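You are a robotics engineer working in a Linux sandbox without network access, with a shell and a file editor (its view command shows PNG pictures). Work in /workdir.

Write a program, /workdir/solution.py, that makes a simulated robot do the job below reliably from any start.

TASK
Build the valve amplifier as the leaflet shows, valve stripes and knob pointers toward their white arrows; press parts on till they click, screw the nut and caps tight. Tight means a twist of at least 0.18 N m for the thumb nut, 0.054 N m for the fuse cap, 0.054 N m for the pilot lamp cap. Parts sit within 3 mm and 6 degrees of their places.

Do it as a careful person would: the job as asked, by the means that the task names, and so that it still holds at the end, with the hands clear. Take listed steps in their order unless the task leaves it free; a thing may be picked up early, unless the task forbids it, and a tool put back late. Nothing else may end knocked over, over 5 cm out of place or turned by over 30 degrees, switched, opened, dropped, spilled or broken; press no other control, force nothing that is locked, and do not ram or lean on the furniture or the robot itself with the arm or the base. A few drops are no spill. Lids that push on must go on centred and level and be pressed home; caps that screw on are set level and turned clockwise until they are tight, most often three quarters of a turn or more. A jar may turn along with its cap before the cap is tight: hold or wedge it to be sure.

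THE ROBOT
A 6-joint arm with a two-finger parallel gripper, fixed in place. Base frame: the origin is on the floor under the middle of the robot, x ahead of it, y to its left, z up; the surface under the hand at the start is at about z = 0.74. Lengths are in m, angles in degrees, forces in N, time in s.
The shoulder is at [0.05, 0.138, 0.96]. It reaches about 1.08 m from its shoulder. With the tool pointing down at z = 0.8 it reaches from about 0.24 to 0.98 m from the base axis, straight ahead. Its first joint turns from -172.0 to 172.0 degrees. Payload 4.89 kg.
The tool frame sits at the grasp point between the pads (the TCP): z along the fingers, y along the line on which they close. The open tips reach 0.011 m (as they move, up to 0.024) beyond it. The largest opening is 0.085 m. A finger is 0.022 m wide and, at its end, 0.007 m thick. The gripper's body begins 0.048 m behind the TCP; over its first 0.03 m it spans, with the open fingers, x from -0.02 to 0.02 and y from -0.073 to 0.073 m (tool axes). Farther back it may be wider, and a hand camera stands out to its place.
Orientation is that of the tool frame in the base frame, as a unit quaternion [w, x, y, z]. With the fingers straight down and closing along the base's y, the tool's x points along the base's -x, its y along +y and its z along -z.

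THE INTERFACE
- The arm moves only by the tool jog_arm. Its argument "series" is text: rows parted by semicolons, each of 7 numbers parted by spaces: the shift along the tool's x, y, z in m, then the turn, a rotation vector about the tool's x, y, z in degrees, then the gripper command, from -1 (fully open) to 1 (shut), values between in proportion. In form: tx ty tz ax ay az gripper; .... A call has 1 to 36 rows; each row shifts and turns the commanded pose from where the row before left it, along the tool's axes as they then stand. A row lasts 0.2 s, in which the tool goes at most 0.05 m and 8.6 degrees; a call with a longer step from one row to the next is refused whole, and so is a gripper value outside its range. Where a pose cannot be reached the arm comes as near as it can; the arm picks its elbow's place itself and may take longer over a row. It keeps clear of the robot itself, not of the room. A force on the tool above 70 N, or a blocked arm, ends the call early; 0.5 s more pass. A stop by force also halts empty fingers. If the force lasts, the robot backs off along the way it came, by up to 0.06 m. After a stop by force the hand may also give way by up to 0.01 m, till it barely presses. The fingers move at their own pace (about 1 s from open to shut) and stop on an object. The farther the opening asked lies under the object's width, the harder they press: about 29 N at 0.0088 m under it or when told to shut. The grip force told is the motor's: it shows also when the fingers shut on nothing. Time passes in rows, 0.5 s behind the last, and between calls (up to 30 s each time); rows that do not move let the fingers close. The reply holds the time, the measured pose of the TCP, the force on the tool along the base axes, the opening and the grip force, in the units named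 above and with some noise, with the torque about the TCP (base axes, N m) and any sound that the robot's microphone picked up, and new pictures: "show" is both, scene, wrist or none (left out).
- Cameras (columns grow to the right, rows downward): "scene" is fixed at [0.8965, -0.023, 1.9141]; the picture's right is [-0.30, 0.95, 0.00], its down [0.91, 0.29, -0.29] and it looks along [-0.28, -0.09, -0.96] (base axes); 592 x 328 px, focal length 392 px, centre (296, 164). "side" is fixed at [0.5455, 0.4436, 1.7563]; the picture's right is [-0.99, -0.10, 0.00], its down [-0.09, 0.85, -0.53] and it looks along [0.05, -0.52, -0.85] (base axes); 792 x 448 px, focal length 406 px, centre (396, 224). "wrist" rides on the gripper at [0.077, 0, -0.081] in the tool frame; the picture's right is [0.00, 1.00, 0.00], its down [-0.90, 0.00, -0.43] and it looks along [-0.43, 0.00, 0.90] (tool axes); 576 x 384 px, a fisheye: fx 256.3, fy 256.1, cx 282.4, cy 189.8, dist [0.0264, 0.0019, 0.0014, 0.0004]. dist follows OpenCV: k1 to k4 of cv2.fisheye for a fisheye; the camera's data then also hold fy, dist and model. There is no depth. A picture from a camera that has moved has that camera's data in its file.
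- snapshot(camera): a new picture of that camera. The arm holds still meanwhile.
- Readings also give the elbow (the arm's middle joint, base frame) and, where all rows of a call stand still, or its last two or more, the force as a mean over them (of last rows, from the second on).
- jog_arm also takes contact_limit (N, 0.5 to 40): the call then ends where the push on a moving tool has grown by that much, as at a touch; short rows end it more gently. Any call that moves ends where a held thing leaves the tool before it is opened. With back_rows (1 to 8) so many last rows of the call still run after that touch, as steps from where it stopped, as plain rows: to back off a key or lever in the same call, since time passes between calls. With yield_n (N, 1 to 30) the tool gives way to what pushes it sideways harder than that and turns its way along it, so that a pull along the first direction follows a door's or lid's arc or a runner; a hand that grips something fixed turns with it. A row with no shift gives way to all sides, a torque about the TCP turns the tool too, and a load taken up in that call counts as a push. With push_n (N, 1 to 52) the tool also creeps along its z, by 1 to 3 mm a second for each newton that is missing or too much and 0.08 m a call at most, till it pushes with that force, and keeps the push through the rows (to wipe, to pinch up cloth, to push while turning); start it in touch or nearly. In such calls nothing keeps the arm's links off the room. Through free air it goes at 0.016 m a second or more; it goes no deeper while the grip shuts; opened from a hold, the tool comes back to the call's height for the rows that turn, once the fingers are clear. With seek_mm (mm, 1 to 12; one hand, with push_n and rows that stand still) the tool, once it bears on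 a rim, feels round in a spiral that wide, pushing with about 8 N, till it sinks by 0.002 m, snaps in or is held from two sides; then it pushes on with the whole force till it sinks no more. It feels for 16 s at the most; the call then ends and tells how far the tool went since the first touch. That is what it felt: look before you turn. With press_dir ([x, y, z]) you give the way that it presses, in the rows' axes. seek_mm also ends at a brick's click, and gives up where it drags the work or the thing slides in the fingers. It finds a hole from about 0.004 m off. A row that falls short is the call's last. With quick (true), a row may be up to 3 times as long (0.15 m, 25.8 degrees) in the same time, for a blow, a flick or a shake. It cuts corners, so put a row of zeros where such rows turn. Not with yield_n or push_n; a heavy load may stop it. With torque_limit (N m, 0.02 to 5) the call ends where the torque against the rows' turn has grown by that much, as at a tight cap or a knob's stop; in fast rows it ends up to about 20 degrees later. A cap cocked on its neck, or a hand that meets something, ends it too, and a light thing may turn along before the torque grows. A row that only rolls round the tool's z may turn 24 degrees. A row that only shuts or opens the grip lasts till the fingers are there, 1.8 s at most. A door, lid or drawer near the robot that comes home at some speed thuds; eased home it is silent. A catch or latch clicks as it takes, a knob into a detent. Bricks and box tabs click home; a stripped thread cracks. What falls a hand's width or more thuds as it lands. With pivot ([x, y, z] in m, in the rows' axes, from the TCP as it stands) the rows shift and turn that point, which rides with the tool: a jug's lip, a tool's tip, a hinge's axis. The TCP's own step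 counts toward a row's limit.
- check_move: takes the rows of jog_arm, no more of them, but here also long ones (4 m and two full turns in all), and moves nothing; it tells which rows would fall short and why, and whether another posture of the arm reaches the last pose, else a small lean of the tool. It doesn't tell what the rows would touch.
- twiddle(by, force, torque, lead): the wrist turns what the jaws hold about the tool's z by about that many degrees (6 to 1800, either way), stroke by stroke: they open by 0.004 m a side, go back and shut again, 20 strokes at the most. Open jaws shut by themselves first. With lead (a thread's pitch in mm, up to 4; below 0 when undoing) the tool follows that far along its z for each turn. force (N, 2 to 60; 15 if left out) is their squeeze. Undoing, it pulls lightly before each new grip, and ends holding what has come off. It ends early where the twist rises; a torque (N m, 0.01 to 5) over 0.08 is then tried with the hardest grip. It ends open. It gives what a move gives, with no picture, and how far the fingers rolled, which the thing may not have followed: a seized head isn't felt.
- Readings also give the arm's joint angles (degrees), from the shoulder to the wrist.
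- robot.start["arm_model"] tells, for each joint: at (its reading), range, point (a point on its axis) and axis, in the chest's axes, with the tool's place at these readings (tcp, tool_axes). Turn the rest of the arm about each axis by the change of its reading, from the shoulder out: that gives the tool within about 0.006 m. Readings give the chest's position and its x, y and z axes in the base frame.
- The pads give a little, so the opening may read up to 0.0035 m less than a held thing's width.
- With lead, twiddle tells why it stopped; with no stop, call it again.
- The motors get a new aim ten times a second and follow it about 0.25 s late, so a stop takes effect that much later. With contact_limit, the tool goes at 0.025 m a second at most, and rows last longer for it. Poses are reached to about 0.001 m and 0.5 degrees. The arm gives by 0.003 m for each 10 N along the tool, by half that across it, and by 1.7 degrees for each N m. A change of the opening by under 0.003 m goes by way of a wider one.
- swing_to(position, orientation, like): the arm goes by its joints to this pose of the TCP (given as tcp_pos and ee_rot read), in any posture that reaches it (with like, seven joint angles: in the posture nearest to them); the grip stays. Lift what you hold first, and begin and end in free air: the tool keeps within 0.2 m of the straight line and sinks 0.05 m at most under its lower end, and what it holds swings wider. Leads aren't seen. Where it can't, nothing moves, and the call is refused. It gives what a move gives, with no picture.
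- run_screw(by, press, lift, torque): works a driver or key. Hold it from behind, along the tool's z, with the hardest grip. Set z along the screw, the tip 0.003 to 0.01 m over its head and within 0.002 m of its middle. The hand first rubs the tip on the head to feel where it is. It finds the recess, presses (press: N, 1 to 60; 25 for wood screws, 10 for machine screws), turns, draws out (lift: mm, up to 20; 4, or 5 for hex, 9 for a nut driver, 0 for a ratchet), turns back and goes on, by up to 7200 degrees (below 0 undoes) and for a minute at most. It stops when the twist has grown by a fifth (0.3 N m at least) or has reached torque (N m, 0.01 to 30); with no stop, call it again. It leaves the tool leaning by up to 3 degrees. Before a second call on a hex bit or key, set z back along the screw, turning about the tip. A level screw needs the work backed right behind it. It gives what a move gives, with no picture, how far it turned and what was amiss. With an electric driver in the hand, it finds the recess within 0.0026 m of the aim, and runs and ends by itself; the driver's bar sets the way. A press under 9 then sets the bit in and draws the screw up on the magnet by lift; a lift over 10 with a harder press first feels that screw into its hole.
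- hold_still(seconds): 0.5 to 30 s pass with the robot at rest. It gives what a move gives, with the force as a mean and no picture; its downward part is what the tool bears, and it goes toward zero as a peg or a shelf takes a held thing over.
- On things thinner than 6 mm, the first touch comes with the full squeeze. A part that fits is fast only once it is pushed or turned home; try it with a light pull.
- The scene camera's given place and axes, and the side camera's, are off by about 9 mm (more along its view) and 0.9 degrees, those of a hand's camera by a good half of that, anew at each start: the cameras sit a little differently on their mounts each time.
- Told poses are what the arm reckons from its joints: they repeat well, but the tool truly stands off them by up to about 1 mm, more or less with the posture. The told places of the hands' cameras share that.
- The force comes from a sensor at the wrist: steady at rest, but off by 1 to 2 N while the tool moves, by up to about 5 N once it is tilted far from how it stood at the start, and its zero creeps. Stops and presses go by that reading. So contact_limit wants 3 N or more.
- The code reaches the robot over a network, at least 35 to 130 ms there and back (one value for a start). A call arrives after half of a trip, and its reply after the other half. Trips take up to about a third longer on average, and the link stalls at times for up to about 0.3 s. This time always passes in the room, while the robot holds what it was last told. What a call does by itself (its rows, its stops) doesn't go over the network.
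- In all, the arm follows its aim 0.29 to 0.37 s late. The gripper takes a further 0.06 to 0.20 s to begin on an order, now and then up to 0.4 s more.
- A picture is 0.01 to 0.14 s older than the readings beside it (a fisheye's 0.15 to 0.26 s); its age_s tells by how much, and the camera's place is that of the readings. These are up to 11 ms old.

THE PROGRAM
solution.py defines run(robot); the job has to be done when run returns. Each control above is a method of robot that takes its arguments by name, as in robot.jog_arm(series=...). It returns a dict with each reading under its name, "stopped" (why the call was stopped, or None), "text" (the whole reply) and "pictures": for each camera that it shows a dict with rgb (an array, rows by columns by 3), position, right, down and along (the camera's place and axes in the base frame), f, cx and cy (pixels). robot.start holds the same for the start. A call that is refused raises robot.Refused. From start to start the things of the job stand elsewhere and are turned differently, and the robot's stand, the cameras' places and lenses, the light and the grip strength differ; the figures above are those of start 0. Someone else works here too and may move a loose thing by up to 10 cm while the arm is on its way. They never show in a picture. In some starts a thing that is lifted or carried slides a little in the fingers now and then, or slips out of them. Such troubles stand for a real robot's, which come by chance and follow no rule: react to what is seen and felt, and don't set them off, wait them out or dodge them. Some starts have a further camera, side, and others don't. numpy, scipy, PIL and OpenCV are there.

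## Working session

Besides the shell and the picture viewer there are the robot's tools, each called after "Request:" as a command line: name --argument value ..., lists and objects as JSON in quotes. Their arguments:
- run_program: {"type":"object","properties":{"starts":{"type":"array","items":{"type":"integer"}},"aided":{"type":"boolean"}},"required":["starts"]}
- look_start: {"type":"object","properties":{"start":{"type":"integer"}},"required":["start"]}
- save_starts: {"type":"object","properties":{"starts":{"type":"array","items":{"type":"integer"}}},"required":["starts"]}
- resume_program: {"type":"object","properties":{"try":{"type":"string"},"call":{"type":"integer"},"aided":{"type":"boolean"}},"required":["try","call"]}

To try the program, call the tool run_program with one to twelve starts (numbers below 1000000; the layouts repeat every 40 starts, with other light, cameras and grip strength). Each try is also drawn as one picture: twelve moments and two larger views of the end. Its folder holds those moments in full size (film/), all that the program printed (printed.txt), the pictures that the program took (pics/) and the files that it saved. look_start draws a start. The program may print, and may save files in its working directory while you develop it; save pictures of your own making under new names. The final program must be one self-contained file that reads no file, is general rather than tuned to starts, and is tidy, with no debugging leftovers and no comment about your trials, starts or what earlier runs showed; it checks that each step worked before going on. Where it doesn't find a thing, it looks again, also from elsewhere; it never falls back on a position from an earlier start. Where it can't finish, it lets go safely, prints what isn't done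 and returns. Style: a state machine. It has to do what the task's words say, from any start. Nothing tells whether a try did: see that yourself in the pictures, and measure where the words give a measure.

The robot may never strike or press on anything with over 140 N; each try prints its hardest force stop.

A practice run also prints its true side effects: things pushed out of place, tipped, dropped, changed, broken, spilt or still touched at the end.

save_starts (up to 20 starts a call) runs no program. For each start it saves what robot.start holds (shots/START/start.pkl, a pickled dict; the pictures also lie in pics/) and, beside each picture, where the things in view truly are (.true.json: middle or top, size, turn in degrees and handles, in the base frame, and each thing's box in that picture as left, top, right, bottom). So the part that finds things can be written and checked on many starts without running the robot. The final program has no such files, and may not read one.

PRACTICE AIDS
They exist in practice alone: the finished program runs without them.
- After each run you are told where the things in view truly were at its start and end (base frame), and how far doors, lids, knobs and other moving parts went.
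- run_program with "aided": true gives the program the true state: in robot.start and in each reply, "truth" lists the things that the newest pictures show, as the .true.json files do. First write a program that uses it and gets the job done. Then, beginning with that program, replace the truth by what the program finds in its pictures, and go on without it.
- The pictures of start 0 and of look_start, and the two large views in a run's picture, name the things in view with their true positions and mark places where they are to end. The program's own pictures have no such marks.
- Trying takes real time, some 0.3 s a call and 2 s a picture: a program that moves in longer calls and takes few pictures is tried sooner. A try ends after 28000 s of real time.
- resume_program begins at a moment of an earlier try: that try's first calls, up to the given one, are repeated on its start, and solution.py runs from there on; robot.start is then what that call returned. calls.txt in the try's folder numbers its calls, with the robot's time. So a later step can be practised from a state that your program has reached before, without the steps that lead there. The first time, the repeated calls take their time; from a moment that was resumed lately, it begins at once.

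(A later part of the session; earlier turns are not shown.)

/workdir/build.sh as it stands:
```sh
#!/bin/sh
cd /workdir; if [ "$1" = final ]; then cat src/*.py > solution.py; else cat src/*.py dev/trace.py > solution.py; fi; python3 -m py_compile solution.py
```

View /workdir/v/a.png

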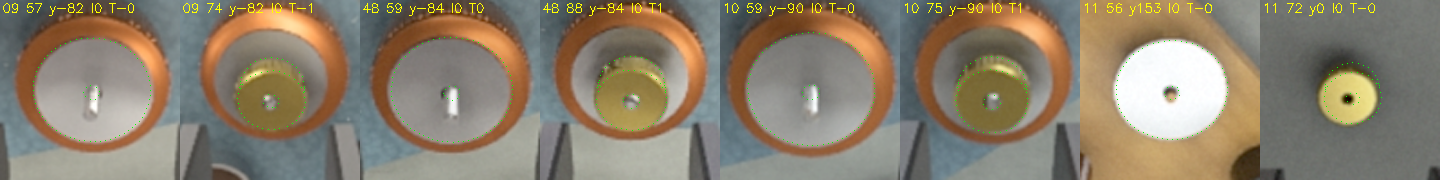

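```bash
cd /workdir && cp -r src dev/src_v9 && ./build.sh final && wc -l solution.py && awk 'length>120' solution.py | wc -l && sed -n 1,420p solution.py
```

```text
2059 solution.py
0
"""Builds the valve amplifier: a state machine over the steps of the leaflet.

Every part is found in the pictures of the hand camera, gripped from above, measured
again in the fingers, and fitted under force control. Lengths are in metres and angles
in degrees, except where a table says millimetres.
"""
import copy
import itertools
from collections import Counter
from contextlib import suppress
from dataclasses import dataclass, field, replace
from functools import cached_property, lru_cache

import cv2
import numpy as np
from scipy import ndimage
from scipy.interpolate import RegularGridInterpolator
from scipy.optimize import least_squares
from scipy.spatial.transform import Rotation

MM = 0.001
UP = np.array([0.0, 0.0, 1.0])
TABLE = 0.74


# ---------------------------------------------------------------- geometry

def wrap(angle):
    return (angle + 180.0) % 360.0 - 180.0


def heading(vector):
    return float(np.degrees(np.arctan2(vector[1], vector[0])))


def along(angle):
    """Level unit vector (or vectors) with this heading."""
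    a = np.radians(angle)
    return np.stack([np.cos(a), np.sin(a), np.zeros_like(a)], -1)


def unit(vectors):
    return vectors / np.maximum(np.linalg.norm(vectors, axis=-1, keepdims=True), 1e-12)


def spacing(a, b):
    """Level distance between points."""
    return np.linalg.norm(np.asarray(a)[..., :2] - np.asarray(b)[..., :2], axis=-1)


def turn_z(angle):
    return np.array([along(angle), along(angle + 90.0), UP]).T


def ramp(value, zero, one):
    return np.clip((value - zero) / (one - zero), 0, 1)


def grid(*ranges):
    """All combinations of the values given, one to a row."""
    return np.stack(np.meshgrid(*ranges, indexing="ij"), -1).reshape(-1, len(ranges))


def steps(half, step):
    """Values from -half to half."""
    return np.arange(-round(half / step), round(half / step) + 1) * step


@dataclass(frozen=True)
class Pose:
    """A place, and turns about the vertical (yaw), then the turned x axis (roll), then the turned y axis (lean)."""
    at: np.ndarray
    yaw: float = 0.0
    lean: float = 0.0
    roll: float = 0.0

    @property
    def angles(self):
        return np.array([self.yaw, self.lean, self.roll])

    @cached_property
    def axes(self):
        return Rotation.from_euler("ZXY", [self.yaw, self.roll, self.lean], degrees=True).as_matrix()

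    @property
    def tool_axes(self):
        """The axes of a tool in this pose: it points down, its camera toward -x."""
        return self.axes * [-1, 1, -1]

    def to_world(self, points):
        return self.at + np.asarray(points) @ self.axes.T

    def to_local(self, points):
        return (np.asarray(points) - self.at) @ self.axes

    def shifted(self, shift):
        return replace(self, at=self.at + shift)

    def raised(self, height):
        return self.shifted(UP * height)

    def at_height(self, z):
        return self.raised(z - self.at[2])


class Trouble(Exception):
    """A step did not go as it should."""


# ---------------------------------------------------------------- the kit (millimetres)

@dataclass(frozen=True)
class Kind:
    """A sort of part. Its shape is a stack of convex pieces, each a list of (radius, height)."""
    name: str
    colour: str
    band: tuple           # a radius, and the heights between which it has that colour
    outline: tuple        # the pieces that show clearly from above
    width: float          # between the pads
    tips: float           # height of the finger tips above the foot, when gripped
    mark: str = ""        # what shows its direction: a pointer or a stripe
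    underside: tuple = ()  # the pieces that show once it has fallen over
    tilts: tuple = ()     # the leans at which it may then lie
    bulge: tuple = ()     # (radius, top) of what the outline leaves out
    square: bool = False  # it is as long as it is thick, so that only its knurls tell which way it lies

    @cached_property
    def hull(self):
        """Radii and tops, in metres, of upright cylinders that together hold the part."""
        return np.array([np.vstack(self.outline).max(0), *self.bulge]) * MM

    @property
    def radius(self):
        return self.hull[:, 0].max()

    @property
    def height(self):
        return self.hull[:, 1].max()

    def resting(self, point, yaw, lean):
        """The pose of a part that rests on a floor, its middle over this point of it."""
        radii, heights = np.vstack([*self.outline, *self.underside, (0, 0)]).T * MM
        axis = Pose(point, yaw, lean).axes[:, 2]
        lift = np.max(radii * np.hypot(*axis[:2]) - heights * axis[2])
        return Pose(point - self.height / 2 * axis * [1, 1, 0] + UP * lift, yaw, lean)


def rings(height, *radii):
    return tuple(((radius, height),) for radius in radii)


def drum(radius, foot, top, *circles):
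    """A cylinder, with its top face and the circles on that."""
    return ((radius, foot), (radius, top)), *rings(top, radius, *circles)


def dome(radius, foot, top):
    return tuple((radius * np.cos(a), foot + (top - foot) * np.sin(a)) for a in np.radians([0, 20, 40, 60, 80]))


def knob(colour):
    skirt, body = ((13.5, 0.5), (13.5, 3)), ((11, 3.7), (11, 19), (9.7, 20))
    return Kind(f"{colour} knob", colour, (9.4, 0.5, 19.5), (skirt, body, *rings(20, 9.7)), 21.5, 6,
                "pointer", rings(0.5, 13.5, 3), (95, 180))


def valve(name, colour, base, crown, width, tips, tilt, bulge=()):
    pins, plate = ((9.5, 2), (9.5, base[0])), ((8, base[1]), (8, crown[1]))
    return Kind(f"{name} valve", colour, (14.5, *base), (*drum(16, *base), dome(*crown)), width, tips,
                "stripe", (pins, *rings(base[0], 16), plate), (tilt,), bulge)


TRANSFORMER = Kind("transformer", "copper", (20, 2, 29), (((28.7, 4), (28.2, 28)), *rings(29.7, 3.3)), 58, 8,
                   underside=(((27, 0.5), (28.7, 4)), *rings(0, 3.3)), tilts=(90,))
WASHER = Kind("washer", "steel", (15, 2, 2), rings(2, 21, 2.8), 41.5, -4.5)
NUT = Kind("thumb nut", "brass", (8.2, 3.3, 14), drum(11.7, 3.3, 14, 2.7), 25, 3,
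           underside=(((7, 0), (7, 3.3)), *rings(0, 7, 2.7)), tilts=(90, 180), bulge=((12.5, 14),))
BULB = Kind("bulb", "brass", (3, 0, 13), (((5.2, 14), *dome(5.2, 24.5, 28.5)),), 10.5, 19,
            underside=(((4, 0), (4, 14)),), tilts=(87,))
FUSE = Kind("fuse", "steel", (2, 0, 32), drum(3, 10, 32), 6.4, 24, underside=(((3, 0), (3, 32)),), tilts=(90,))
LAMP_CAP = Kind("lamp cap", "red", (9, 10, 28), (*rings(10, 13), ((12, 10), *dome(12, 16, 28))), 26, 3,
                underside=(((13, 0), (13, 10)), *rings(0, 13, 10)), tilts=(95, 115, 132, 148, 180))
FUSE_CAP = Kind("fuse cap", "black", (7.4, 0.4, 20.5), drum(10.5, 0.4, 20.5), 21, 6,
                underside=rings(0.4, 10.5, 7.5), tilts=(90, 180), square=True)
RED_KNOB, CREAM_KNOB, BLACK_KNOB = map(knob, ("red", "cream", "black"))
CAPACITOR = Kind("capacitor", "blue", (10.5, 0.7, 50), (((15, 0.7), (15, 49)), *rings(50, 11.7)), 30, 30,
                 underside=rings(0.7, 15), tilts=(90, 180))
RECTIFIER = valve("rectifier", "bakelite", (13.5, 34), (14.1, 98, 108.5), 41, 65, 85, ((20.5, 90),))
POWER_VALVE = valve("power", "brown", (14, 34.5), (14.5, 82, 93.5), 29.5, 61, 92)
SMALL_VALVE = valve("small", "red", (14.6, 30.5), (14, 61, 71.5), 28, 43, 93)
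SHIELD = Kind("shield", "steel", (12, 0, 65), rings(65, 17.5, 7.8), 39.5, 40,
              underside=(((20, 0), (20, 63.5)), *rings(0, 20, 17)), tilts=(90, 180), bulge=((20, 65),))

LOOSE = (TRANSFORMER, NUT, LAMP_CAP, FUSE_CAP, RED_KNOB, CREAM_KNOB, BLACK_KNOB, CAPACITOR, SHIELD)
FIDDLY = (BULB, FUSE)                                     # too thin to be put down and picked up again
TWINS = ((LAMP_CAP, RED_KNOB), (FUSE_CAP, BLACK_KNOB))   # a cap and a knob that look alike
TWIN_CONTRAST = 0.22                                      # a pointer stands out more than this, a cap's top less
LEGIBLE = {"pointer": 0.11, "stripe": 0.22, "": 0.0}      # the least contrast at which a mark can be read

CHASSIS_HALF, CHASSIS_TOP = np.array([160, 100]) * MM, TABLE + 56 * MM
SOCKETS = [(-35, 66), (40, 66), (115, 66), (56, -2), (124, -2)]
SHAFTS = [(-55, -68), (5, -68), (65, -68), (125, -68)]
CUPS = [(-68, -4), (-8, -2)]
BOLT, LAMP_HOLDER, FUSE_HOLDER = (-115, 58), (-125, -70), (-130, -14)
ARROWS = np.array([(x, y - 25, 0) for x, y in SOCKETS] + [(x, y + 20, 0) for x, y in SHAFTS]) * MM

RACK_HALF, RACK_TOP = np.array([122, 60]) * MM, TABLE + 22 * MM
RACK_SLOTS = [(RECTIFIER, (-96, -34, -14.6)), (WASHER, (-32, -34, 10)), (FUSE, (32, -34, -10)),
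              (SMALL_VALVE, (96, -34, -14.6)), (POWER_VALVE, (-96, 34, -14.6)), (POWER_VALVE, (-32, 34, -14.6)),
              (BULB, (32, 34, -10)), (SMALL_VALVE, (96, 34, -14.6))]

LEAFLET_HALF, LEAFLET_DEPTH, LEAFLET_HEIGHT = 209 * MM, 150 * MM, 261 * MM


@dataclass(frozen=True)
class Step:
    """A step of the leaflet. Heights are those of the part's foot above the chassis's plate."""
    kind: Kind
    spot: tuple
    entry: float          # where the part first meets its fitting
    seat: float           # where it is home, or where its thread begins
    fastening: str = ""   # a click, a screw, or none
    facing: float = 0.0   # heading of its mark on the chassis
    pitch: float = 0.0
    travel: float = 0.0   # how far it screws down
    torque: float = 0.0   # what counts as tight, in N m


STEPS = [
    Step(TRANSFORMER, BOLT, 50, 1),
    Step(WASHER, BOLT, 50, 31),
    Step(NUT, BOLT, 50, 38, "screw", pitch=0.8, travel=5, torque=0.18),
    Step(BULB, LAMP_HOLDER, 13, 2, "click"),
    Step(FUSE, FUSE_HOLDER, 24, 2),
    Step(LAMP_CAP, LAMP_HOLDER, 30, 10, "screw", pitch=1.5, travel=3, torque=0.054),
    Step(FUSE_CAP, FUSE_HOLDER, 34, 19, "screw", pitch=1.5, travel=3, torque=0.054),
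    *(Step(kind, spot, 16, 4, "click", 90)
      for kind, spot in zip((RED_KNOB, CREAM_KNOB, CREAM_KNOB, BLACK_KNOB), SHAFTS)),
    *(Step(CAPACITOR, spot, 12, 0, "click") for spot in CUPS),
    *(Step(kind, spot, 4, -10.6, "click", -90)
      for kind, spot in zip((RECTIFIER, POWER_VALVE, POWER_VALVE, SMALL_VALVE, SMALL_VALVE), SOCKETS)),
    *(Step(SHIELD, spot, 62, 0.5, "click") for spot in SOCKETS[3:]),
]


# ---------------------------------------------------------------- pictures

def sample(image, pixels, smooth=cv2.INTER_LINEAR):
    """The image's values at any array of pixel places; zero outside."""
    flat = pixels.reshape(-1, 2).astype(np.float32)
    padded = np.resize(flat, (-(-len(flat) // 1024), 1024, 2))
    values = cv2.remap(image, padded, None, smooth)
    return values.reshape(padded.shape[0] * 1024, -1)[:len(flat)].reshape(pixels.shape[:-1] + image.shape[2:])


def blur(image, sigma):
    return cv2.GaussianBlur(image.astype(np.float32), (0, 0), sigma)


MAT_TINT = (-0.011, -0.086)   # in white light
TOE = 14                      # a pixel's value plus this is a power of the light that fell on it


@dataclass
class Camera:
    """What is learnt about the hand camera: the error of its mount, and the colour cast of its pictures."""
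    mount: np.ndarray = field(default_factory=lambda: np.zeros(6))
    cast: np.ndarray = field(default_factory=lambda: np.zeros(2))
    doubt: int = 14   # in pixels, how far things may show from where they are reckoned to


class View:
    """A picture of the hand camera, taken with the tool at `tool`."""

    def __init__(self, picture, camera, tool, opening):
        self.camera, self.tool, self.opening = camera, tool, opening
        self.rgb = picture["rgb"]
        self.focal = np.array([picture["f"], picture.get("fy", picture["f"])])
        self.centre = np.array([picture["cx"], picture["cy"]])
        self.dist = picture["dist"]
        self.told_at = np.array(picture["position"])
        self.told_axes = Rotation.from_matrix(np.array([picture[k] for k in ("right", "down", "along")]).T).as_matrix()

    @property
    def at(self):
        return self.told_at + self.told_axes @ self.camera.mount[:3]

    def project(self, points):
        axes = self.told_axes @ Rotation.from_rotvec(self.camera.mount[3:]).as_matrix()
        local = (points - self.at) @ axes
        radial = np.maximum(np.hypot(local[..., 0], local[..., 1]), 1e-9)
        angle = np.arctan2(radial, local[..., 2])
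        a2, k = angle * angle, [float(value) for value in self.dist]
        bent = angle * (1 + a2 * (k[0] + a2 * (k[1] + a2 * (k[2] + a2 * k[3]))))
        return self.centre + self.focal * local[..., :2] * (bent / radial)[..., None]

    def scale(self, point):
        """Pixels to the metre at this point."""
        return self.focal[0] / np.linalg.norm(point - self.at)

    @cached_property
    def clear(self):
        """One where neither the hand nor the rim of the lens is in the way."""
        rows, columns = np.indices(self.rgb.shape[:2])
        mask = (np.hypot(columns - self.centre[0], rows - self.centre[1]) < 0.47 * self.rgb.shape[1]).astype(np.uint8)
        for low, high in finger_boxes(self.opening) + [PALM_BOX]:
            corners = self.project(self.tool.to_world(grid(*np.c_[low, high])))
            hull = cv2.convexHull(corners.astype(np.int32))
            cv2.fillConvexPoly(mask, hull, 0)
            cv2.polylines(mask, [hull], True, 0, 2 * self.camera.doubt)
        return mask.astype(np.float32)

    def shows(self, points):
        return sample(self.clear, self.project(points)) > 0.99

    def tints(self):
        """Logarithms of red over green and of blue over green, both counted from the mat's, and of green."""
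        rgb = blur(self.rgb, 0.7)
        balanced = (rgb + TOE) * np.exp(-np.insert(self.camera.cast, 1, 0), dtype=np.float32) - TOE
        balanced = np.maximum(balanced, rgb[..., 1:2] * (rgb > 250))   # a channel at its limit is no darker than green
        red, green, blue = np.moveaxis(np.log(np.maximum(balanced, 0) + 8), 2, 0)
        return red - green - MAT_TINT[0], blue - green - MAT_TINT[1], green

    @cached_property
    def colours(self):
        """For each colour of the scene, how well each pixel fits it."""
        u, v, green = self.tints()
        mat = ramp(np.hypot(u, v), 0.045, 0.02)
        weight = mat * self.clear + 1e-3
        light = green - blur(green * weight, 12) / blur(weight, 12)
        neutral = ramp(np.hypot(u - 0.02, v - 0.05), 0.11, 0.07)
        white = neutral * ramp(green - np.average(green, weights=weight), 0.1, 0.35)
        colours = {
            "mat": mat,
            "teal": ramp(np.hypot(u + 0.17, v - 0.14), 0.11, 0.06),
            "wood": ramp(np.hypot(2 * (u - 0.31) * (self.rgb[..., 0] < 248), v + 0.53), 0.3, 0.18),
            "blue": ramp(v, 0.2, 0.4),
            "red": ramp(u, 0.15, 0.35) * ramp(v / np.maximum(u, 0.1), -0.45, -0.25),
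            "copper": ramp(u, 0.38, 0.48) * ramp(v, -0.15, -0.3),
            "brown": ramp(u, 0.13, 0.26) * ramp(np.abs(v / np.maximum(u, 0.1) + 0.6), 0.55, 0.35),
            "brass": ramp(v, -0.2, -0.35) * ramp(u / np.maximum(-v, 0.1), 0.65, 0.45),
            "cream": ramp(np.hypot(u - 0.07, v + 0.13), 0.11, 0.06),
            "dark": ramp(light, -0.25, -0.55),
            "bakelite": ramp(u, -0.1, -0.04) * ramp(light, -0.25, -0.55),
            "black": ramp(np.hypot(u - 0.02, v - 0.05), 0.16, 0.1) * ramp(light, -0.25, -0.55),
            "steel": neutral * ramp(0.5 * u + v + 0.06 * np.abs(light), 0.015, 0.045),
            "hollow": ramp(np.hypot(u, v), 0.2, 0.12) * ramp(blur(light, 5) - light, 0.03, 0.25),
            "print": ramp(blur(white * np.abs(light - blur(light, 2)), 5), 0.005, 0.02) * (1 - mat),
        }
        colours["gloss"] = np.maximum(colours["black"], colours["steel"])
        return {name: image.astype(np.float32) for name, image in colours.items()}

    @cached_property
    def edges(self):
        """The structure tensor, scaled so that faint edges count nearly as much as strong ones."""
        image = blur(self.rgb, 0.7)
        gx, gy = (cv2.Sobel(image, cv2.CV_32F, *order, scale=1 / 8) for order in ((1, 0), (0, 1)))
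        tensor = np.dstack([(gx * gx).sum(2), (gx * gy).sum(2), (gy * gy).sum(2)])
        strongest = blur(cv2.dilate(tensor[..., 0] + tensor[..., 2], np.ones((5, 5))), 1.0)
        return tensor / (strongest + 60)[..., None]

    def edge_strength(self, points, normals):
        """From 0 to 1: how much of an edge with these normals lies at the points."""
        xx, xy, yy = np.moveaxis(sample(self.edges, self.project(points), cv2.INTER_CUBIC), -1, 0)
        nx, ny = normals.T
        across = xx * nx * nx + 2 * xy * nx * ny + yy * ny * ny
        return np.sqrt(np.maximum(3 * across - 2 * (xx + yy), 0))


def balance(camera, view):
    """Sets the camera's cast so that the commonest tint on the table in front of the robot is the mat's."""
    polar = grid(np.arange(0.4, 0.85, 0.01), np.arange(-45.0, 25.0))
    points = along(polar[:, 1]) * polar[:, :1] + TABLE * UP
    for _ in range(3):
        tints = sample(np.dstack(view.tints()[:2]), view.project(points[view.shows(points)]))
        commonest = tints[::10][(np.linalg.norm(tints[::10, None] - tints, axis=2) < 0.02).sum(1).argmax()]
        camera.cast = camera.cast + np.median(tints[np.linalg.norm(tints - commonest, axis=1) < 0.04], axis=0)


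# ---------------------------------------------------------------- fitting outlines to pictures

def circle(radius, centre, count=36):
    return along(np.arange(count) * 360.0 / count) * radius + centre


def sides(loop):
    """The segments of a closed line."""
    return np.stack([loop, np.roll(loop, -1, axis=0)], 1)


def rectangle(half, z=0.0):
    return np.array([(-half[0], -half[1], z), (half[0], -half[1], z), (half[0], half[1], z), (-half[0], half[1], z)])


def subdivided(segments, step):
    """Points about `step` apart on the segments, and the direction at each."""
    runs = segments[:, 1] - segments[:, 0]
    lengths = np.linalg.norm(runs, axis=1)
    ends = np.cumsum(lengths)
    marks = np.arange(step / 2, ends[-1], step)
    index = np.searchsorted(ends, marks)
    return segments[index, 1] - unit(runs[index]) * (ends[index] - marks)[:, None], unit(runs[index])


def solids(kind, whole):
    """The corners of each convex piece of a part."""
    return [np.vstack([circle(r, UP * z) for r, z in piece]) * MM for piece in kind.outline + kind.underside * whole]


def part_outline(kind, whole=False):
    """A function that gives the visible outline of a part, in the part's own axes."""
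    pieces = solids(kind, whole)

    def outline(view, pose):
        def nearness(piece):
            heights = piece[:, 2]
            return abs(eye - np.clip(eye, heights.min(), heights.max())), np.ptp(heights), piece[:, 0].max()

        eye, visible, cover = pose.to_local(view.at)[2], [], []
        for piece in sorted(pieces, key=nearness):
```

```bash
cd /workdir && sed -n 420,860p solution.py
```

```text
        for piece in sorted(pieces, key=nearness):
            pixels = view.project(pose.to_world(piece)).astype(np.float32)
            hull = cv2.convexHull(pixels, returnPoints=False)[:, 0]
            points, ways = subdivided(sides(piece[hull]), 1.5 / view.scale(pose.at))
            free = [all(cv2.pointPolygonTest(shape, pixel, True) < -0.5 for shape in cover)
                    for pixel in view.project(pose.to_world(points)).tolist()]
            visible.append((points[free], ways[free]))
            cover.append(pixels[hull])
        return tuple(np.vstack(column) for column in zip(*visible))
    return outline


def drawn_outline(*loops):
    """The same for lines that look alike from every side."""
    segments = np.vstack([sides(loop) for loop in loops])
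    return lambda view, pose: subdivided(segments, 5.0 / view.scale(pose.at))


def align(views, outline, pose, x=0.0, y=0.0, z=0.0, yaw=0.0, lean=0.0, roll=0.0, pull=0.0):
    """Moves the pose, within the spans given, to where its outline lies best on the edges.

    Gives that pose and a score from 0 to 1. `pull` is what a move by a whole span costs.
    """
    spans = np.array([x, y, z, *np.radians([yaw, lean, roll])])
    moved, score = np.zeros(6), 0.0
    for stage, pixels in enumerate((1.3, 0.45, 0.15)):
        seen = []
        for view in views:
            local, ways = outline(view, pose)
            shown = view.shows(pose.to_world(local))
            if shown.mean() > 0.25:
                chosen = np.flatnonzero(shown)[::1 if stage else 1 + shown.sum() // 130]
                seen.append((view, pose.to_world(local[chosen]), ways[chosen] @ pose.axes.T))
        if not seen:
            return pose, 0.0
        everything = np.vstack([points for _, points, _ in seen])
        middle, level = everything.mean(0), turn_z(pose.yaw).T
        lever = np.linalg.norm(everything - middle, axis=1).mean()
        step = pixels / np.mean([view.scale(pose.at) for view, _, _ in seen]) / np.repeat([1, lever], 3)
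        reach = np.minimum(spans, 3 * step) if stage else spans
        moves = grid(*(steps(half, size) for half, size in zip(reach, step)))
        scores = np.zeros(len(moves))
        for view, points, ways in seen:
            tangent = unit(view.project(points + MM * ways) - view.project(points))
            motions = np.stack([*np.broadcast_to(level[:, None], (3, *points.shape)),
                                *np.cross(level[::-1, None], points - middle)])
            normals = tangent[:, ::-1] * [1, -1]
            for batch in np.array_split(np.arange(len(moves)), 1 + len(moves) // 400):
                strength = view.edge_strength(points + np.tensordot(moves[batch], motions, 1), normals)
                scores[batch] += strength.sum(1) / len(everything)
        best = np.argmax(scores - pull * (((moved + moves) / np.maximum(spans, 1e-9)) ** 2).sum(1))
        moved, score = moved + moves[best], scores[best]
        turned = Pose(np.zeros(3), *pose.angles + np.degrees(moves[best, 3:]))
        pose = turned.shifted(middle + moves[best, :3] @ level - turned.to_world(pose.to_local(middle)))
    return pose, float(score)


def colour_share(views, kind, pose):
    """How much of the part, in this pose, has the part's colour."""
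    def share(colour, radius, heights):
        points = pose.to_world(np.vstack([circle(radius, UP * z, 12) for z in heights]) * MM)
        values = []
        for view in views:
            shown = view.shows(points)
            if kind.mark == "stripe":   # the far side of a valve's base is behind its glass
                distances = np.linalg.norm(points - view.at, axis=1).reshape(-1, 12)
                shown &= (distances < np.median(distances, axis=1, keepdims=True)).ravel()
            values += list(sample(view.colours[colour], view.project(points))[shown])
        return float(np.mean(values)) if values else 0.0

    radius, foot, top = kind.band
    if kind is SHIELD and not pose.lean:   # bright steel may mirror the room, but the hole in its top stays dark
        return max(share(kind.colour, radius, [top]), share("dark", 4, [top]) - 0.3)
    if kind is SHIELD and pose.lean == 180:   # all that shows of it mirrors the mat
        return 0.5
    return share(kind.colour, radius, np.linspace(foot, top, 5)[1:])


def grain(view, kind, pose):
    """How much more the lines on a part's side run along its axis than round it."""
    radius, foot, top = np.array(kind.band) * MM
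    arc = along(heading(pose.to_local(view.at)) + steps(40.0, 10.0)) * radius
    side = pose.to_world(np.vstack([arc + UP * z for z in np.linspace(foot, top, 9)[2:-2]]))
    ways = unit(view.project(side + MM * pose.axes[:, 2]) - view.project(side))
    return float(np.mean(view.edge_strength(side, ways[:, ::-1] * [1, -1]) - view.edge_strength(side, ways)))


def looks_reversed(view, kind, pose):
    """Whether a part that has the same outline either way round shows the camera the wrong end."""
    def tone(share, image=view.rgb[..., 1] + 8.0):
        points = pose.to_world(circle(share * kind.radius, UP * kind.height * (eye > 0)))
        return np.median(sample(image, view.project(points)))

    eye = unit(pose.to_local(view.at))[2]
    if kind is CAPACITOR:   # its foot is blue, its top is not
        foot = tone(0.4, view.colours["blue"]) > 0.5
    elif kind is FUSE_CAP:   # its foot is open, and darker than the rim
        foot = tone(0.86) > 1.45 * tone(0.4)
    elif kind is SHIELD and not pose.lean % 180 and abs(eye) > 0.6:   # only its top has a dark hole this wide
        foot = tone(0.52) < 1.8 * tone(0.29)
    else:
        return False
    return abs(eye) > 0.3 and foot == (eye > 0)


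def silhouette(view, pieces):
    """One where the picture shows any of these convex solids."""
    mask = np.zeros(view.rgb.shape[:2], np.uint8)
    for piece in pieces:
        cv2.fillConvexPoly(mask, cv2.convexHull((16 * view.project(piece)).astype(np.int32)), 1, shift=4)
    return mask


def snugness(view, figure, part, hidden):
    """How much more of `figure` lies inside the part's silhouette than just outside, but for the `hidden` solids."""
    inside = silhouette(view, map(part.pose.to_world, solids(part.kind, whole=True)))
    outside = cv2.dilate(inside, np.ones((7, 7))) - cv2.dilate(inside, np.ones((3, 3)))
    free = 1 - silhouette(view, hidden)
    return cv2.mean(figure, inside * free)[0] - cv2.mean(figure, outside * free)[0]


def ridge(view, pose, strips, dark=False):
    """How much brighter (or darker) two inner strips are than the outer strip beside each, point by point."""
    light = np.log(blur(view.rgb[..., 1], 0.5) + 8) * (-1 if dark else 1)
    outer_a, inner_a, inner_b, outer_b = (sample(light, view.project(pose.to_world(strip * MM)), cv2.INTER_CUBIC)
                                          for strip in strips)
    return np.stack([inner_a - outer_a, inner_b - outer_b])


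def read_mark(view, kind, pose):
    """The heading of a knob's pointer or a valve's stripe, and its contrast against what lies beside it."""
    def pointer(angles, middles):
        line = middles[:, None] + along(angles)[:, None] * np.linspace(-4, 4, 14)[:, None] + UP * 20
        strips = [line + along(angles + 90.0)[:, None] * offset for offset in (-1.7, -0.4, 0.4, 1.7)]
        return ridge(view, pose, strips, kind.colour == "cream")

    if kind.mark == "pointer":
        angles = np.arange(0.0, 360.0, 2.0)
        rough = angles[pointer(angles, along(angles) * 5).mean((0, 2)).argmax()]
        turns, offsets = grid(steps(16.0, 0.25), steps(1.6, 0.08)).T
        angles = rough + turns
        rise = pointer(angles, along(rough) * 5 + along(rough + 90.0) * offsets[:, None])
    else:
        angles = heading(pose.to_local(view.at)) + steps(65.0, 0.5)
        rise = ridge(view, pose, [along(angles + offset)[:, None] * 16 + np.linspace(17, 29, 12)[:, None] * UP
                                  for offset in (-12, -4, 4, 12)])
    scores = rise.mean((0, 2))
    weights = np.maximum(scores - scores.max() + 0.1 * abs(scores.max()), 0) + 1e-12
    contrast = np.percentile(rise[:, scores.argmax()].min(0), 15)
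    return pose.yaw + np.average(angles, weights=weights), float(contrast)


# ---------------------------------------------------------------- finding things

class Plan:
    """Several views laid over each other as seen from straight above, but for what the `hidden` solids cover."""

    def __init__(self, views, centre=(0.62, -0.15), half=(0.55, 0.8), cell=0.005, hidden=()):
        self.views, self.cell = views, cell
        self.masks = [view.clear * (1 - silhouette(view, hidden)) for view in views]
        self.lines = xs, ys = [middle + steps(size, cell) for middle, size in zip(centre, half)]
        self.points = grid(xs, ys, [0.0]).reshape(len(xs), len(ys), 3)
        self.levels = {}

    def layer(self, colour, z):
        """The mean of a colour at this height, and where it was seen at all."""
        if z not in self.levels:
            points, self.levels[z] = self.points + UP * z, []
            for view, mask in zip(self.views, self.masks):
                pixels = view.project(points).astype(np.float32)
                weight = sample(mask, pixels) / np.linalg.norm(points - view.at, axis=2) ** 2
                self.levels[z].append((view, pixels, weight))
        total = sum(weight for _, _, weight in self.levels[z])
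        mean = sum(sample(view.colours[colour], pixels) * weight for view, pixels, weight in self.levels[z])
        return (mean / (total + 1e-6)).astype(np.float32), total > 0.1

    def spots(self, colour, z, size, allowed):
        """The places of patches of a colour with about this radius, the clearest first."""
        share = self.layer(colour, z)[0]
        response = blur(share, size / self.cell) - blur(share, 2.5 * size / self.cell)
        peaks = (response == ndimage.maximum_filter(response, 7)) & (response > 0.06) & allowed
        return self.points[peaks][np.argsort(-response[peaks])]

    def match(self, template, z, allowed=True):
        """The best pose for a template of (colour, height, points, weight), and its score from -1 to 1."""
        layers = [np.where(seen, 2 * mean - 1, 0).astype(np.float32)
                  for mean, seen in (self.layer(colour, height) for colour, height, _, _ in template)]
        size = int(max(np.linalg.norm(points, axis=1).max() for _, _, points, _ in template) / self.cell) + 1
        total = sum(abs(weight) for *_, weight in template)
        best = (None, -1.0)
        for yaw in np.arange(0.0, 360.0, 4.0):
            score = 0
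            for layer, (_, _, points, weight) in zip(layers, template):
                cells = np.round(points @ turn_z(yaw).T / self.cell).astype(int) + size
                kernel = np.zeros((2 * size + 1,) * 2, np.float32)
                np.add.at(kernel, (cells[:, 0], cells[:, 1]), weight / len(points) / total)
                score = score + cv2.filter2D(layer, -1, kernel, borderType=cv2.BORDER_CONSTANT)
            score = np.where(allowed, score, -1)
            if score.max() > best[1]:
                best = Pose(self.points.reshape(-1, 3)[score.argmax()] + UP * z, wrap(yaw)), float(score.max())
        return best


def patch(x, y, half_x, half_y):
    """Points that fill a rectangle given in millimetres."""
    return grid(x + steps(half_x, 4), y + steps(half_y, 4), [0]) * MM


def border(half, margin):
    return subdivided(sides(rectangle(half + margin)), 4 * MM)[0]


def best_run(values):
    """The stretch with the greatest sum: its start, its end and that sum."""
    sums = np.r_[0, np.cumsum(values)]
    end = int(np.argmax(sums - np.minimum.accumulate(sums)))
    start = int(np.argmin(sums[:end + 1]))
    return start, end, sums[end] - sums[start]


def find_table(views):
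    """The rectangle that the mat fills best: its middle, and half its sides."""
    plan = Plan(views, cell=0.006)
    mat, seen = plan.layer("mat", TABLE)
    points, gain = plan.points[seen], mat[seen] - 0.15
    best = (-np.inf,)
    for yaw in np.arange(-45.0, 45.0, 0.5):
        cells = np.floor(points @ turn_z(yaw) / plan.cell).astype(int)[:, :2]
        origin = cells.min(0)
        shape = np.ptp(cells, axis=0) + 1
        sums = np.bincount(np.ravel_multi_index((cells - origin).T, shape), gain, shape.prod()).reshape(shape)
        y0, y1 = 0, shape[1]
        for _ in range(2):
            x0, x1, _ = best_run(sums[:, y0:y1].sum(1))
            y0, y1, score = best_run(sums[x0:x1].sum(0))
        if score > best[0]:
            best = score, yaw, (np.array([(x0, y0), (x1, y1)]) + origin) * plan.cell
    _, yaw, (low, high) = best
    return Pose(turn_z(yaw) @ np.r_[(low + high) / 2, TABLE], yaw), (high - low) / 2


CHASSIS_OUTLINE = drawn_outline(rectangle(CHASSIS_HALF), *(circle(17, (x, y, 3.5)) * MM for x, y in SOCKETS),
                                *(circle(18.5, (x, y, 12)) * MM for x, y in CUPS))
RACK_OUTLINE = drawn_outline(rectangle(RACK_HALF))
LEAFLET_OUTLINE = drawn_outline(np.array([(-LEAFLET_HALF, 0, 0), (LEAFLET_HALF, 0, 0),
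                                          (LEAFLET_HALF, LEAFLET_DEPTH, LEAFLET_HEIGHT),
                                          (-LEAFLET_HALF, LEAFLET_DEPTH, LEAFLET_HEIGHT)]))


def find_chassis(plan):
    fittings = np.vstack([patch(x, y, 8, 8) for x, y in (*SOCKETS, *CUPS, BOLT)])
    pose, score = plan.match([("teal", CHASSIS_TOP, patch(0, 0, 156, 96), 2), ("teal", CHASSIS_TOP, fittings, -1),
                              ("teal", CHASSIS_TOP, border(CHASSIS_HALF, 0.012), -1)], CHASSIS_TOP)
    return align(plan.views, CHASSIS_OUTLINE, pose, x=0.01, y=0.01, yaw=4)[0] if score > 0.3 else None


def find_rack(plan, allowed):
    """The rack; the red-based valves tell which end is which."""
    def redness(candidate):
        points = candidate.to_world(np.vstack([circle(12, (96, y, 12), 12) for y in (-34, 34)]) * MM)
        return sum(sample(view.colours["red"] * view.clear, view.project(points)).sum() for view in plan.views)

    pose, score = plan.match([("wood", RACK_TOP, patch(0, 0, 118, 56), 2),
                              ("wood", RACK_TOP, border(RACK_HALF, 0.012), -1)], RACK_TOP, allowed)
    if score < 0.2:
        return None
    pose, _ = align(plan.views, RACK_OUTLINE, pose, x=0.01, y=0.01, yaw=4)
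    return max(pose, replace(pose, yaw=wrap(pose.yaw + 180.0)), key=redness)


def find_leaflet(views, chassis, allowed):
    """The leaflet; the chassis is left out of the pictures, as its fittings look like print."""
    plan = Plan(views, hidden=[chassis.to_world(np.vstack([border(CHASSIS_HALF, 0.006) - UP * z for z in (0, 0.056)]))])
    template = [("print", TABLE, patch(0, -25, 200, 8), -2), ("print", TABLE, patch(0, 25, 200, 8), 1)]
    for share in (0.15, 0.5, 0.85):
        y, z = LEAFLET_DEPTH * share / MM, TABLE + LEAFLET_HEIGHT * share
        template += [("print", z, patch(0, y, 190, 4), 1.5),
                     ("print", z, np.vstack([patch(x, y, 8, 4) for x in (-235, 235)]), -1)]
    for x, share in ((-150, 0.73), (152, 0.16)):
        template.append(("teal", TABLE + LEAFLET_HEIGHT * share, patch(x, LEAFLET_DEPTH * share / MM, 32, 4), 1))
    pose, score = plan.match(template, TABLE, allowed)
    return align(views, LEAFLET_OUTLINE, pose, x=0.025, y=0.025, yaw=5)[0] if score > 0.3 else None


def sight_arrows(view, chassis, span):
    """The numbers of the white arrows that show in a view, and the pixel of each one's middle."""
    pose, _ = align([view], CHASSIS_OUTLINE, chassis, x=span, y=span, yaw=100 * span)
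    if span > 0.01:
        pose, _ = align([view], CHASSIS_OUTLINE, pose, x=0.007, y=0.007, z=0.016, yaw=0.6)
    window = grid(steps(6.4, 0.2), steps(6.4, 0.2), [0]).reshape(65, 65, 3) * MM
    rim = np.pad(np.zeros((59, 59), bool), 3, constant_values=True)
    red = view.rgb[..., 0].astype(np.float32)
    found = []
    for number, arrow in enumerate(ARROWS):
        points = pose.to_world(arrow + window)
        pixels = view.project(points)
        values = sample(red, pixels)
        ground = np.median(values)
        rise = values[22:43, 22:43].max() - ground
        if not view.shows(points).all() or rise < 35 or (sample(view.colours["teal"], pixels)[rim] > 0.3).mean() < 0.8:
            continue
        labels, _ = ndimage.label(values > ground + rise / 2)
        blob = labels == labels[22:43, 22:43].flat[values[22:43, 22:43].argmax()]
        if 12 < blob.sum() * 0.04 < 40 and not blob[rim].any():
            weight = np.clip(values - ground - 0.2 * rise, 0, None) * ndimage.binary_dilation(blob, iterations=5)
            found.append((number, np.average(pixels.reshape(-1, 2), axis=0, weights=weight.ravel())))
    return found


def calibrate(views, camera, chassis):
    """Works out the camera's mount and the chassis's pose together. Gives the pose and the typical miss."""
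    for span in (0.024, 0.004, 0.002):
        sights = [(view, *map(np.array, zip(*found))) for view in views
                  if (found := sight_arrows(view, chassis, span))]
        if sum(len(numbers) for _, numbers, _ in sights) < 20:
            raise Trouble("too few arrows show on the chassis")

        def misses(x):
            camera.mount = x[:6]
            arrows = Pose(x[6:9], x[9]).to_world(ARROWS)
            errors = [(view.project(arrows[numbers]) - pixels).ravel() for view, numbers, pixels in sights]
            return np.concatenate([*errors, x[3:6] / 0.05, [(x[8] - CHASSIS_TOP) / MM * 3]])

        fit = least_squares(misses, np.r_[camera.mount, chassis.at, chassis.yaw], loss="soft_l1", f_scale=0.3,
                            x_scale=[MM] * 3 + [0.003] * 3 + [MM] * 3 + [0.3])
        camera.mount, chassis = fit.x[:6], Pose(fit.x[6:9], fit.x[9])
    return chassis, float(np.median(np.abs(fit.fun)))


def relocate(view, chassis, near):
    """The chassis's pose in this view, truest round the point `near`; None if it isn't where it was."""
    found = sight_arrows(view, chassis, 0.004)
    if not found:
        return None
    numbers, pixels = map(np.array, zip(*found))
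    weights = 1 / np.hypot(1, spacing(chassis.to_world(ARROWS[numbers]), near) / 0.07)

    def pose(x):
        return Pose(chassis.at + [x[0] * MM, x[1] * MM, 0], chassis.yaw + x[2])

    def misses(x):
        errors = view.project(pose(x).to_world(ARROWS[numbers])) - pixels
        return np.r_[(errors * weights[:, None]).ravel(), 0.5 * x[2]]

    fit = least_squares(misses, np.zeros(3), loss="soft_l1", f_scale=0.3)
    return pose(fit.x) if np.median(np.abs(fit.fun[:-1])) < 0.6 else None


# ---------------------------------------------------------------- the arm

SHOULDER = np.array([0.06, 0.0, 0.96])
UPPER_ARM, FOREARM, WRIST_SIDE, WRIST_LINK, HAND_LENGTH = 0.425, 0.392, 0.134, 0.1, 0.242
FULL_OPENING, FINGER_WIDTH = 0.0853, 0.022
SQUEEZE, RELEASE = 0.014, 0.009   # how far the fingers are told to go under a part's width, and over it


def tip_reach(opening):
    """How far the finger tips stand beyond the TCP."""
    return float(np.interp(opening, [0.021, 0.0425, 0.064, FULL_OPENING], [0.0242, 0.0224, 0.0182, 0.0111]))


def finger_boxes(opening):
    """Lowest and highest corners of boxes round the fingers, from the TCP, with z up the hand."""
    half, tip = opening / 2 / MM, -tip_reach(opening) / MM
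    right = [((-11, half, tip), (11, half + 8, tip + 19)), ((-11, half, tip + 19), (11, half + 14, tip + 38)),
             ((-14, half, tip + 38), (14, half + 31, tip + 60)), ((-20, half, 46), (20, 60 + 0.32 * half, 80))]
    return [np.sort(np.array(box) * [1, side, 1], axis=0) * MM for box in right for side in (1, -1)]


CAMERA_AT = np.array([-77, 0, 81]) * MM
PALM_BOX = np.array([(-30, -42, 64), (30, 42, 80)]) * MM   # what the palm hides from the camera
BODY_BOXES = np.array([[(-20, -42, 48), (20, 42, 80)], [(-22, -64, 80), (22, 64, 110)],
                       [(-38, -38, 78), (38, 38, 140)], [(-98, -20, 74), (-38, 20, 125)],
                       [(38, -25, 85), (58, 25, 140)]]) * MM


@lru_cache(maxsize=64)
def hand_points(opening):
    """Points on the surface of the hand, from the TCP."""
    points = []
    for low, high in [*finger_boxes(opening), *BODY_BOXES]:
        step = 0.006 if low[2] < 0.02 else 0.014
        box = grid(*(np.linspace(a, b, 2 + int((b - a) / step)) for a, b in zip(low, high)))
        points.append(box[(np.isclose(box, low) | np.isclose(box, high)).sum(1) >= 1 + (box[:, 2] > low[2])])
    return np.vstack(points)


@dataclass
class Posture:
    """Angles of four of the joints, and spheres (x, y, z, radius) that together hold the arm."""
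    base: float
    elbow: float
    wrist: float
    twist: float
    spheres: np.ndarray


def base_angle(hub):
    """The first joint's angle that brings the wrist's hub to this point."""
    return heading(hub - SHOULDER) - np.degrees(np.arcsin(WRIST_SIDE / max(spacing(hub, SHOULDER), WRIST_SIDE)))


def posture(pose):
    """The elbow-up posture that reaches a tool pose with room to spare, or None."""
    tool_x, _, tool_z = pose.tool_axes.T
    hub = pose.at - HAND_LENGTH * tool_z
    if spacing(hub, SHOULDER) < 0.25:
        return None
    base = base_angle(hub)
    ahead, left = along(base), along(base + 90.0)
    link = unit(np.cross(tool_z, left))
    span = hub - WRIST_LINK * link - WRIST_SIDE * left - SHOULDER
    cosine = (span @ span - UPPER_ARM ** 2 - FOREARM ** 2) / (2 * UPPER_ARM * FOREARM)
    elbow = np.degrees(np.arccos(np.clip(cosine, -1, 1)))
    wrist = np.degrees(np.arccos(tool_z @ left))
    twist = np.degrees(np.arctan2(np.cross(tool_x, link) @ tool_z, -link @ tool_x))
    if not (15 < elbow < 152 and 35 < wrist < 145 and abs(twist) < 172):
        return None
    bend = np.radians(elbow)
    upper = np.arctan2(span @ ahead, span[2]) - np.arctan2(FOREARM * np.sin(bend), UPPER_ARM + FOREARM * np.cos(bend))
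    joint = SHOULDER + UPPER_ARM * (ahead * np.sin(upper) + UP * np.cos(upper))
    end = SHOULDER + span
    capsules = [(joint + 0.02 * left, joint + 0.14 * left, 0.06), (joint, end, 0.045),
                (end - 0.015 * left, end + 0.13 * left, 0.045), (hub - 0.11 * link, hub + 0.01 * link, 0.045),
                (hub - 0.02 * tool_z, hub + 0.11 * tool_z, 0.043)]
    spheres = [np.c_[np.linspace(a, b, 2 + int(np.linalg.norm(b - a) / 0.04)),
                     np.full(2 + int(np.linalg.norm(b - a) / 0.04), r)] for a, b, r in capsules]
    return Posture(base, elbow, wrist, twist, np.vstack(spheres))


def unwound(pose):
    """The same pose, its yaw counted the way the last joint has to turn to get there."""
    joints = posture(pose)
    if joints is None:
        return pose
    near = joints.base - joints.twist
    return replace(pose, yaw=near + wrap(pose.yaw - near))


def close(a, b, distance, angle):
    return np.linalg.norm(a.at - b.at) < distance and np.abs(a.angles - b.angles).sum() < angle
```

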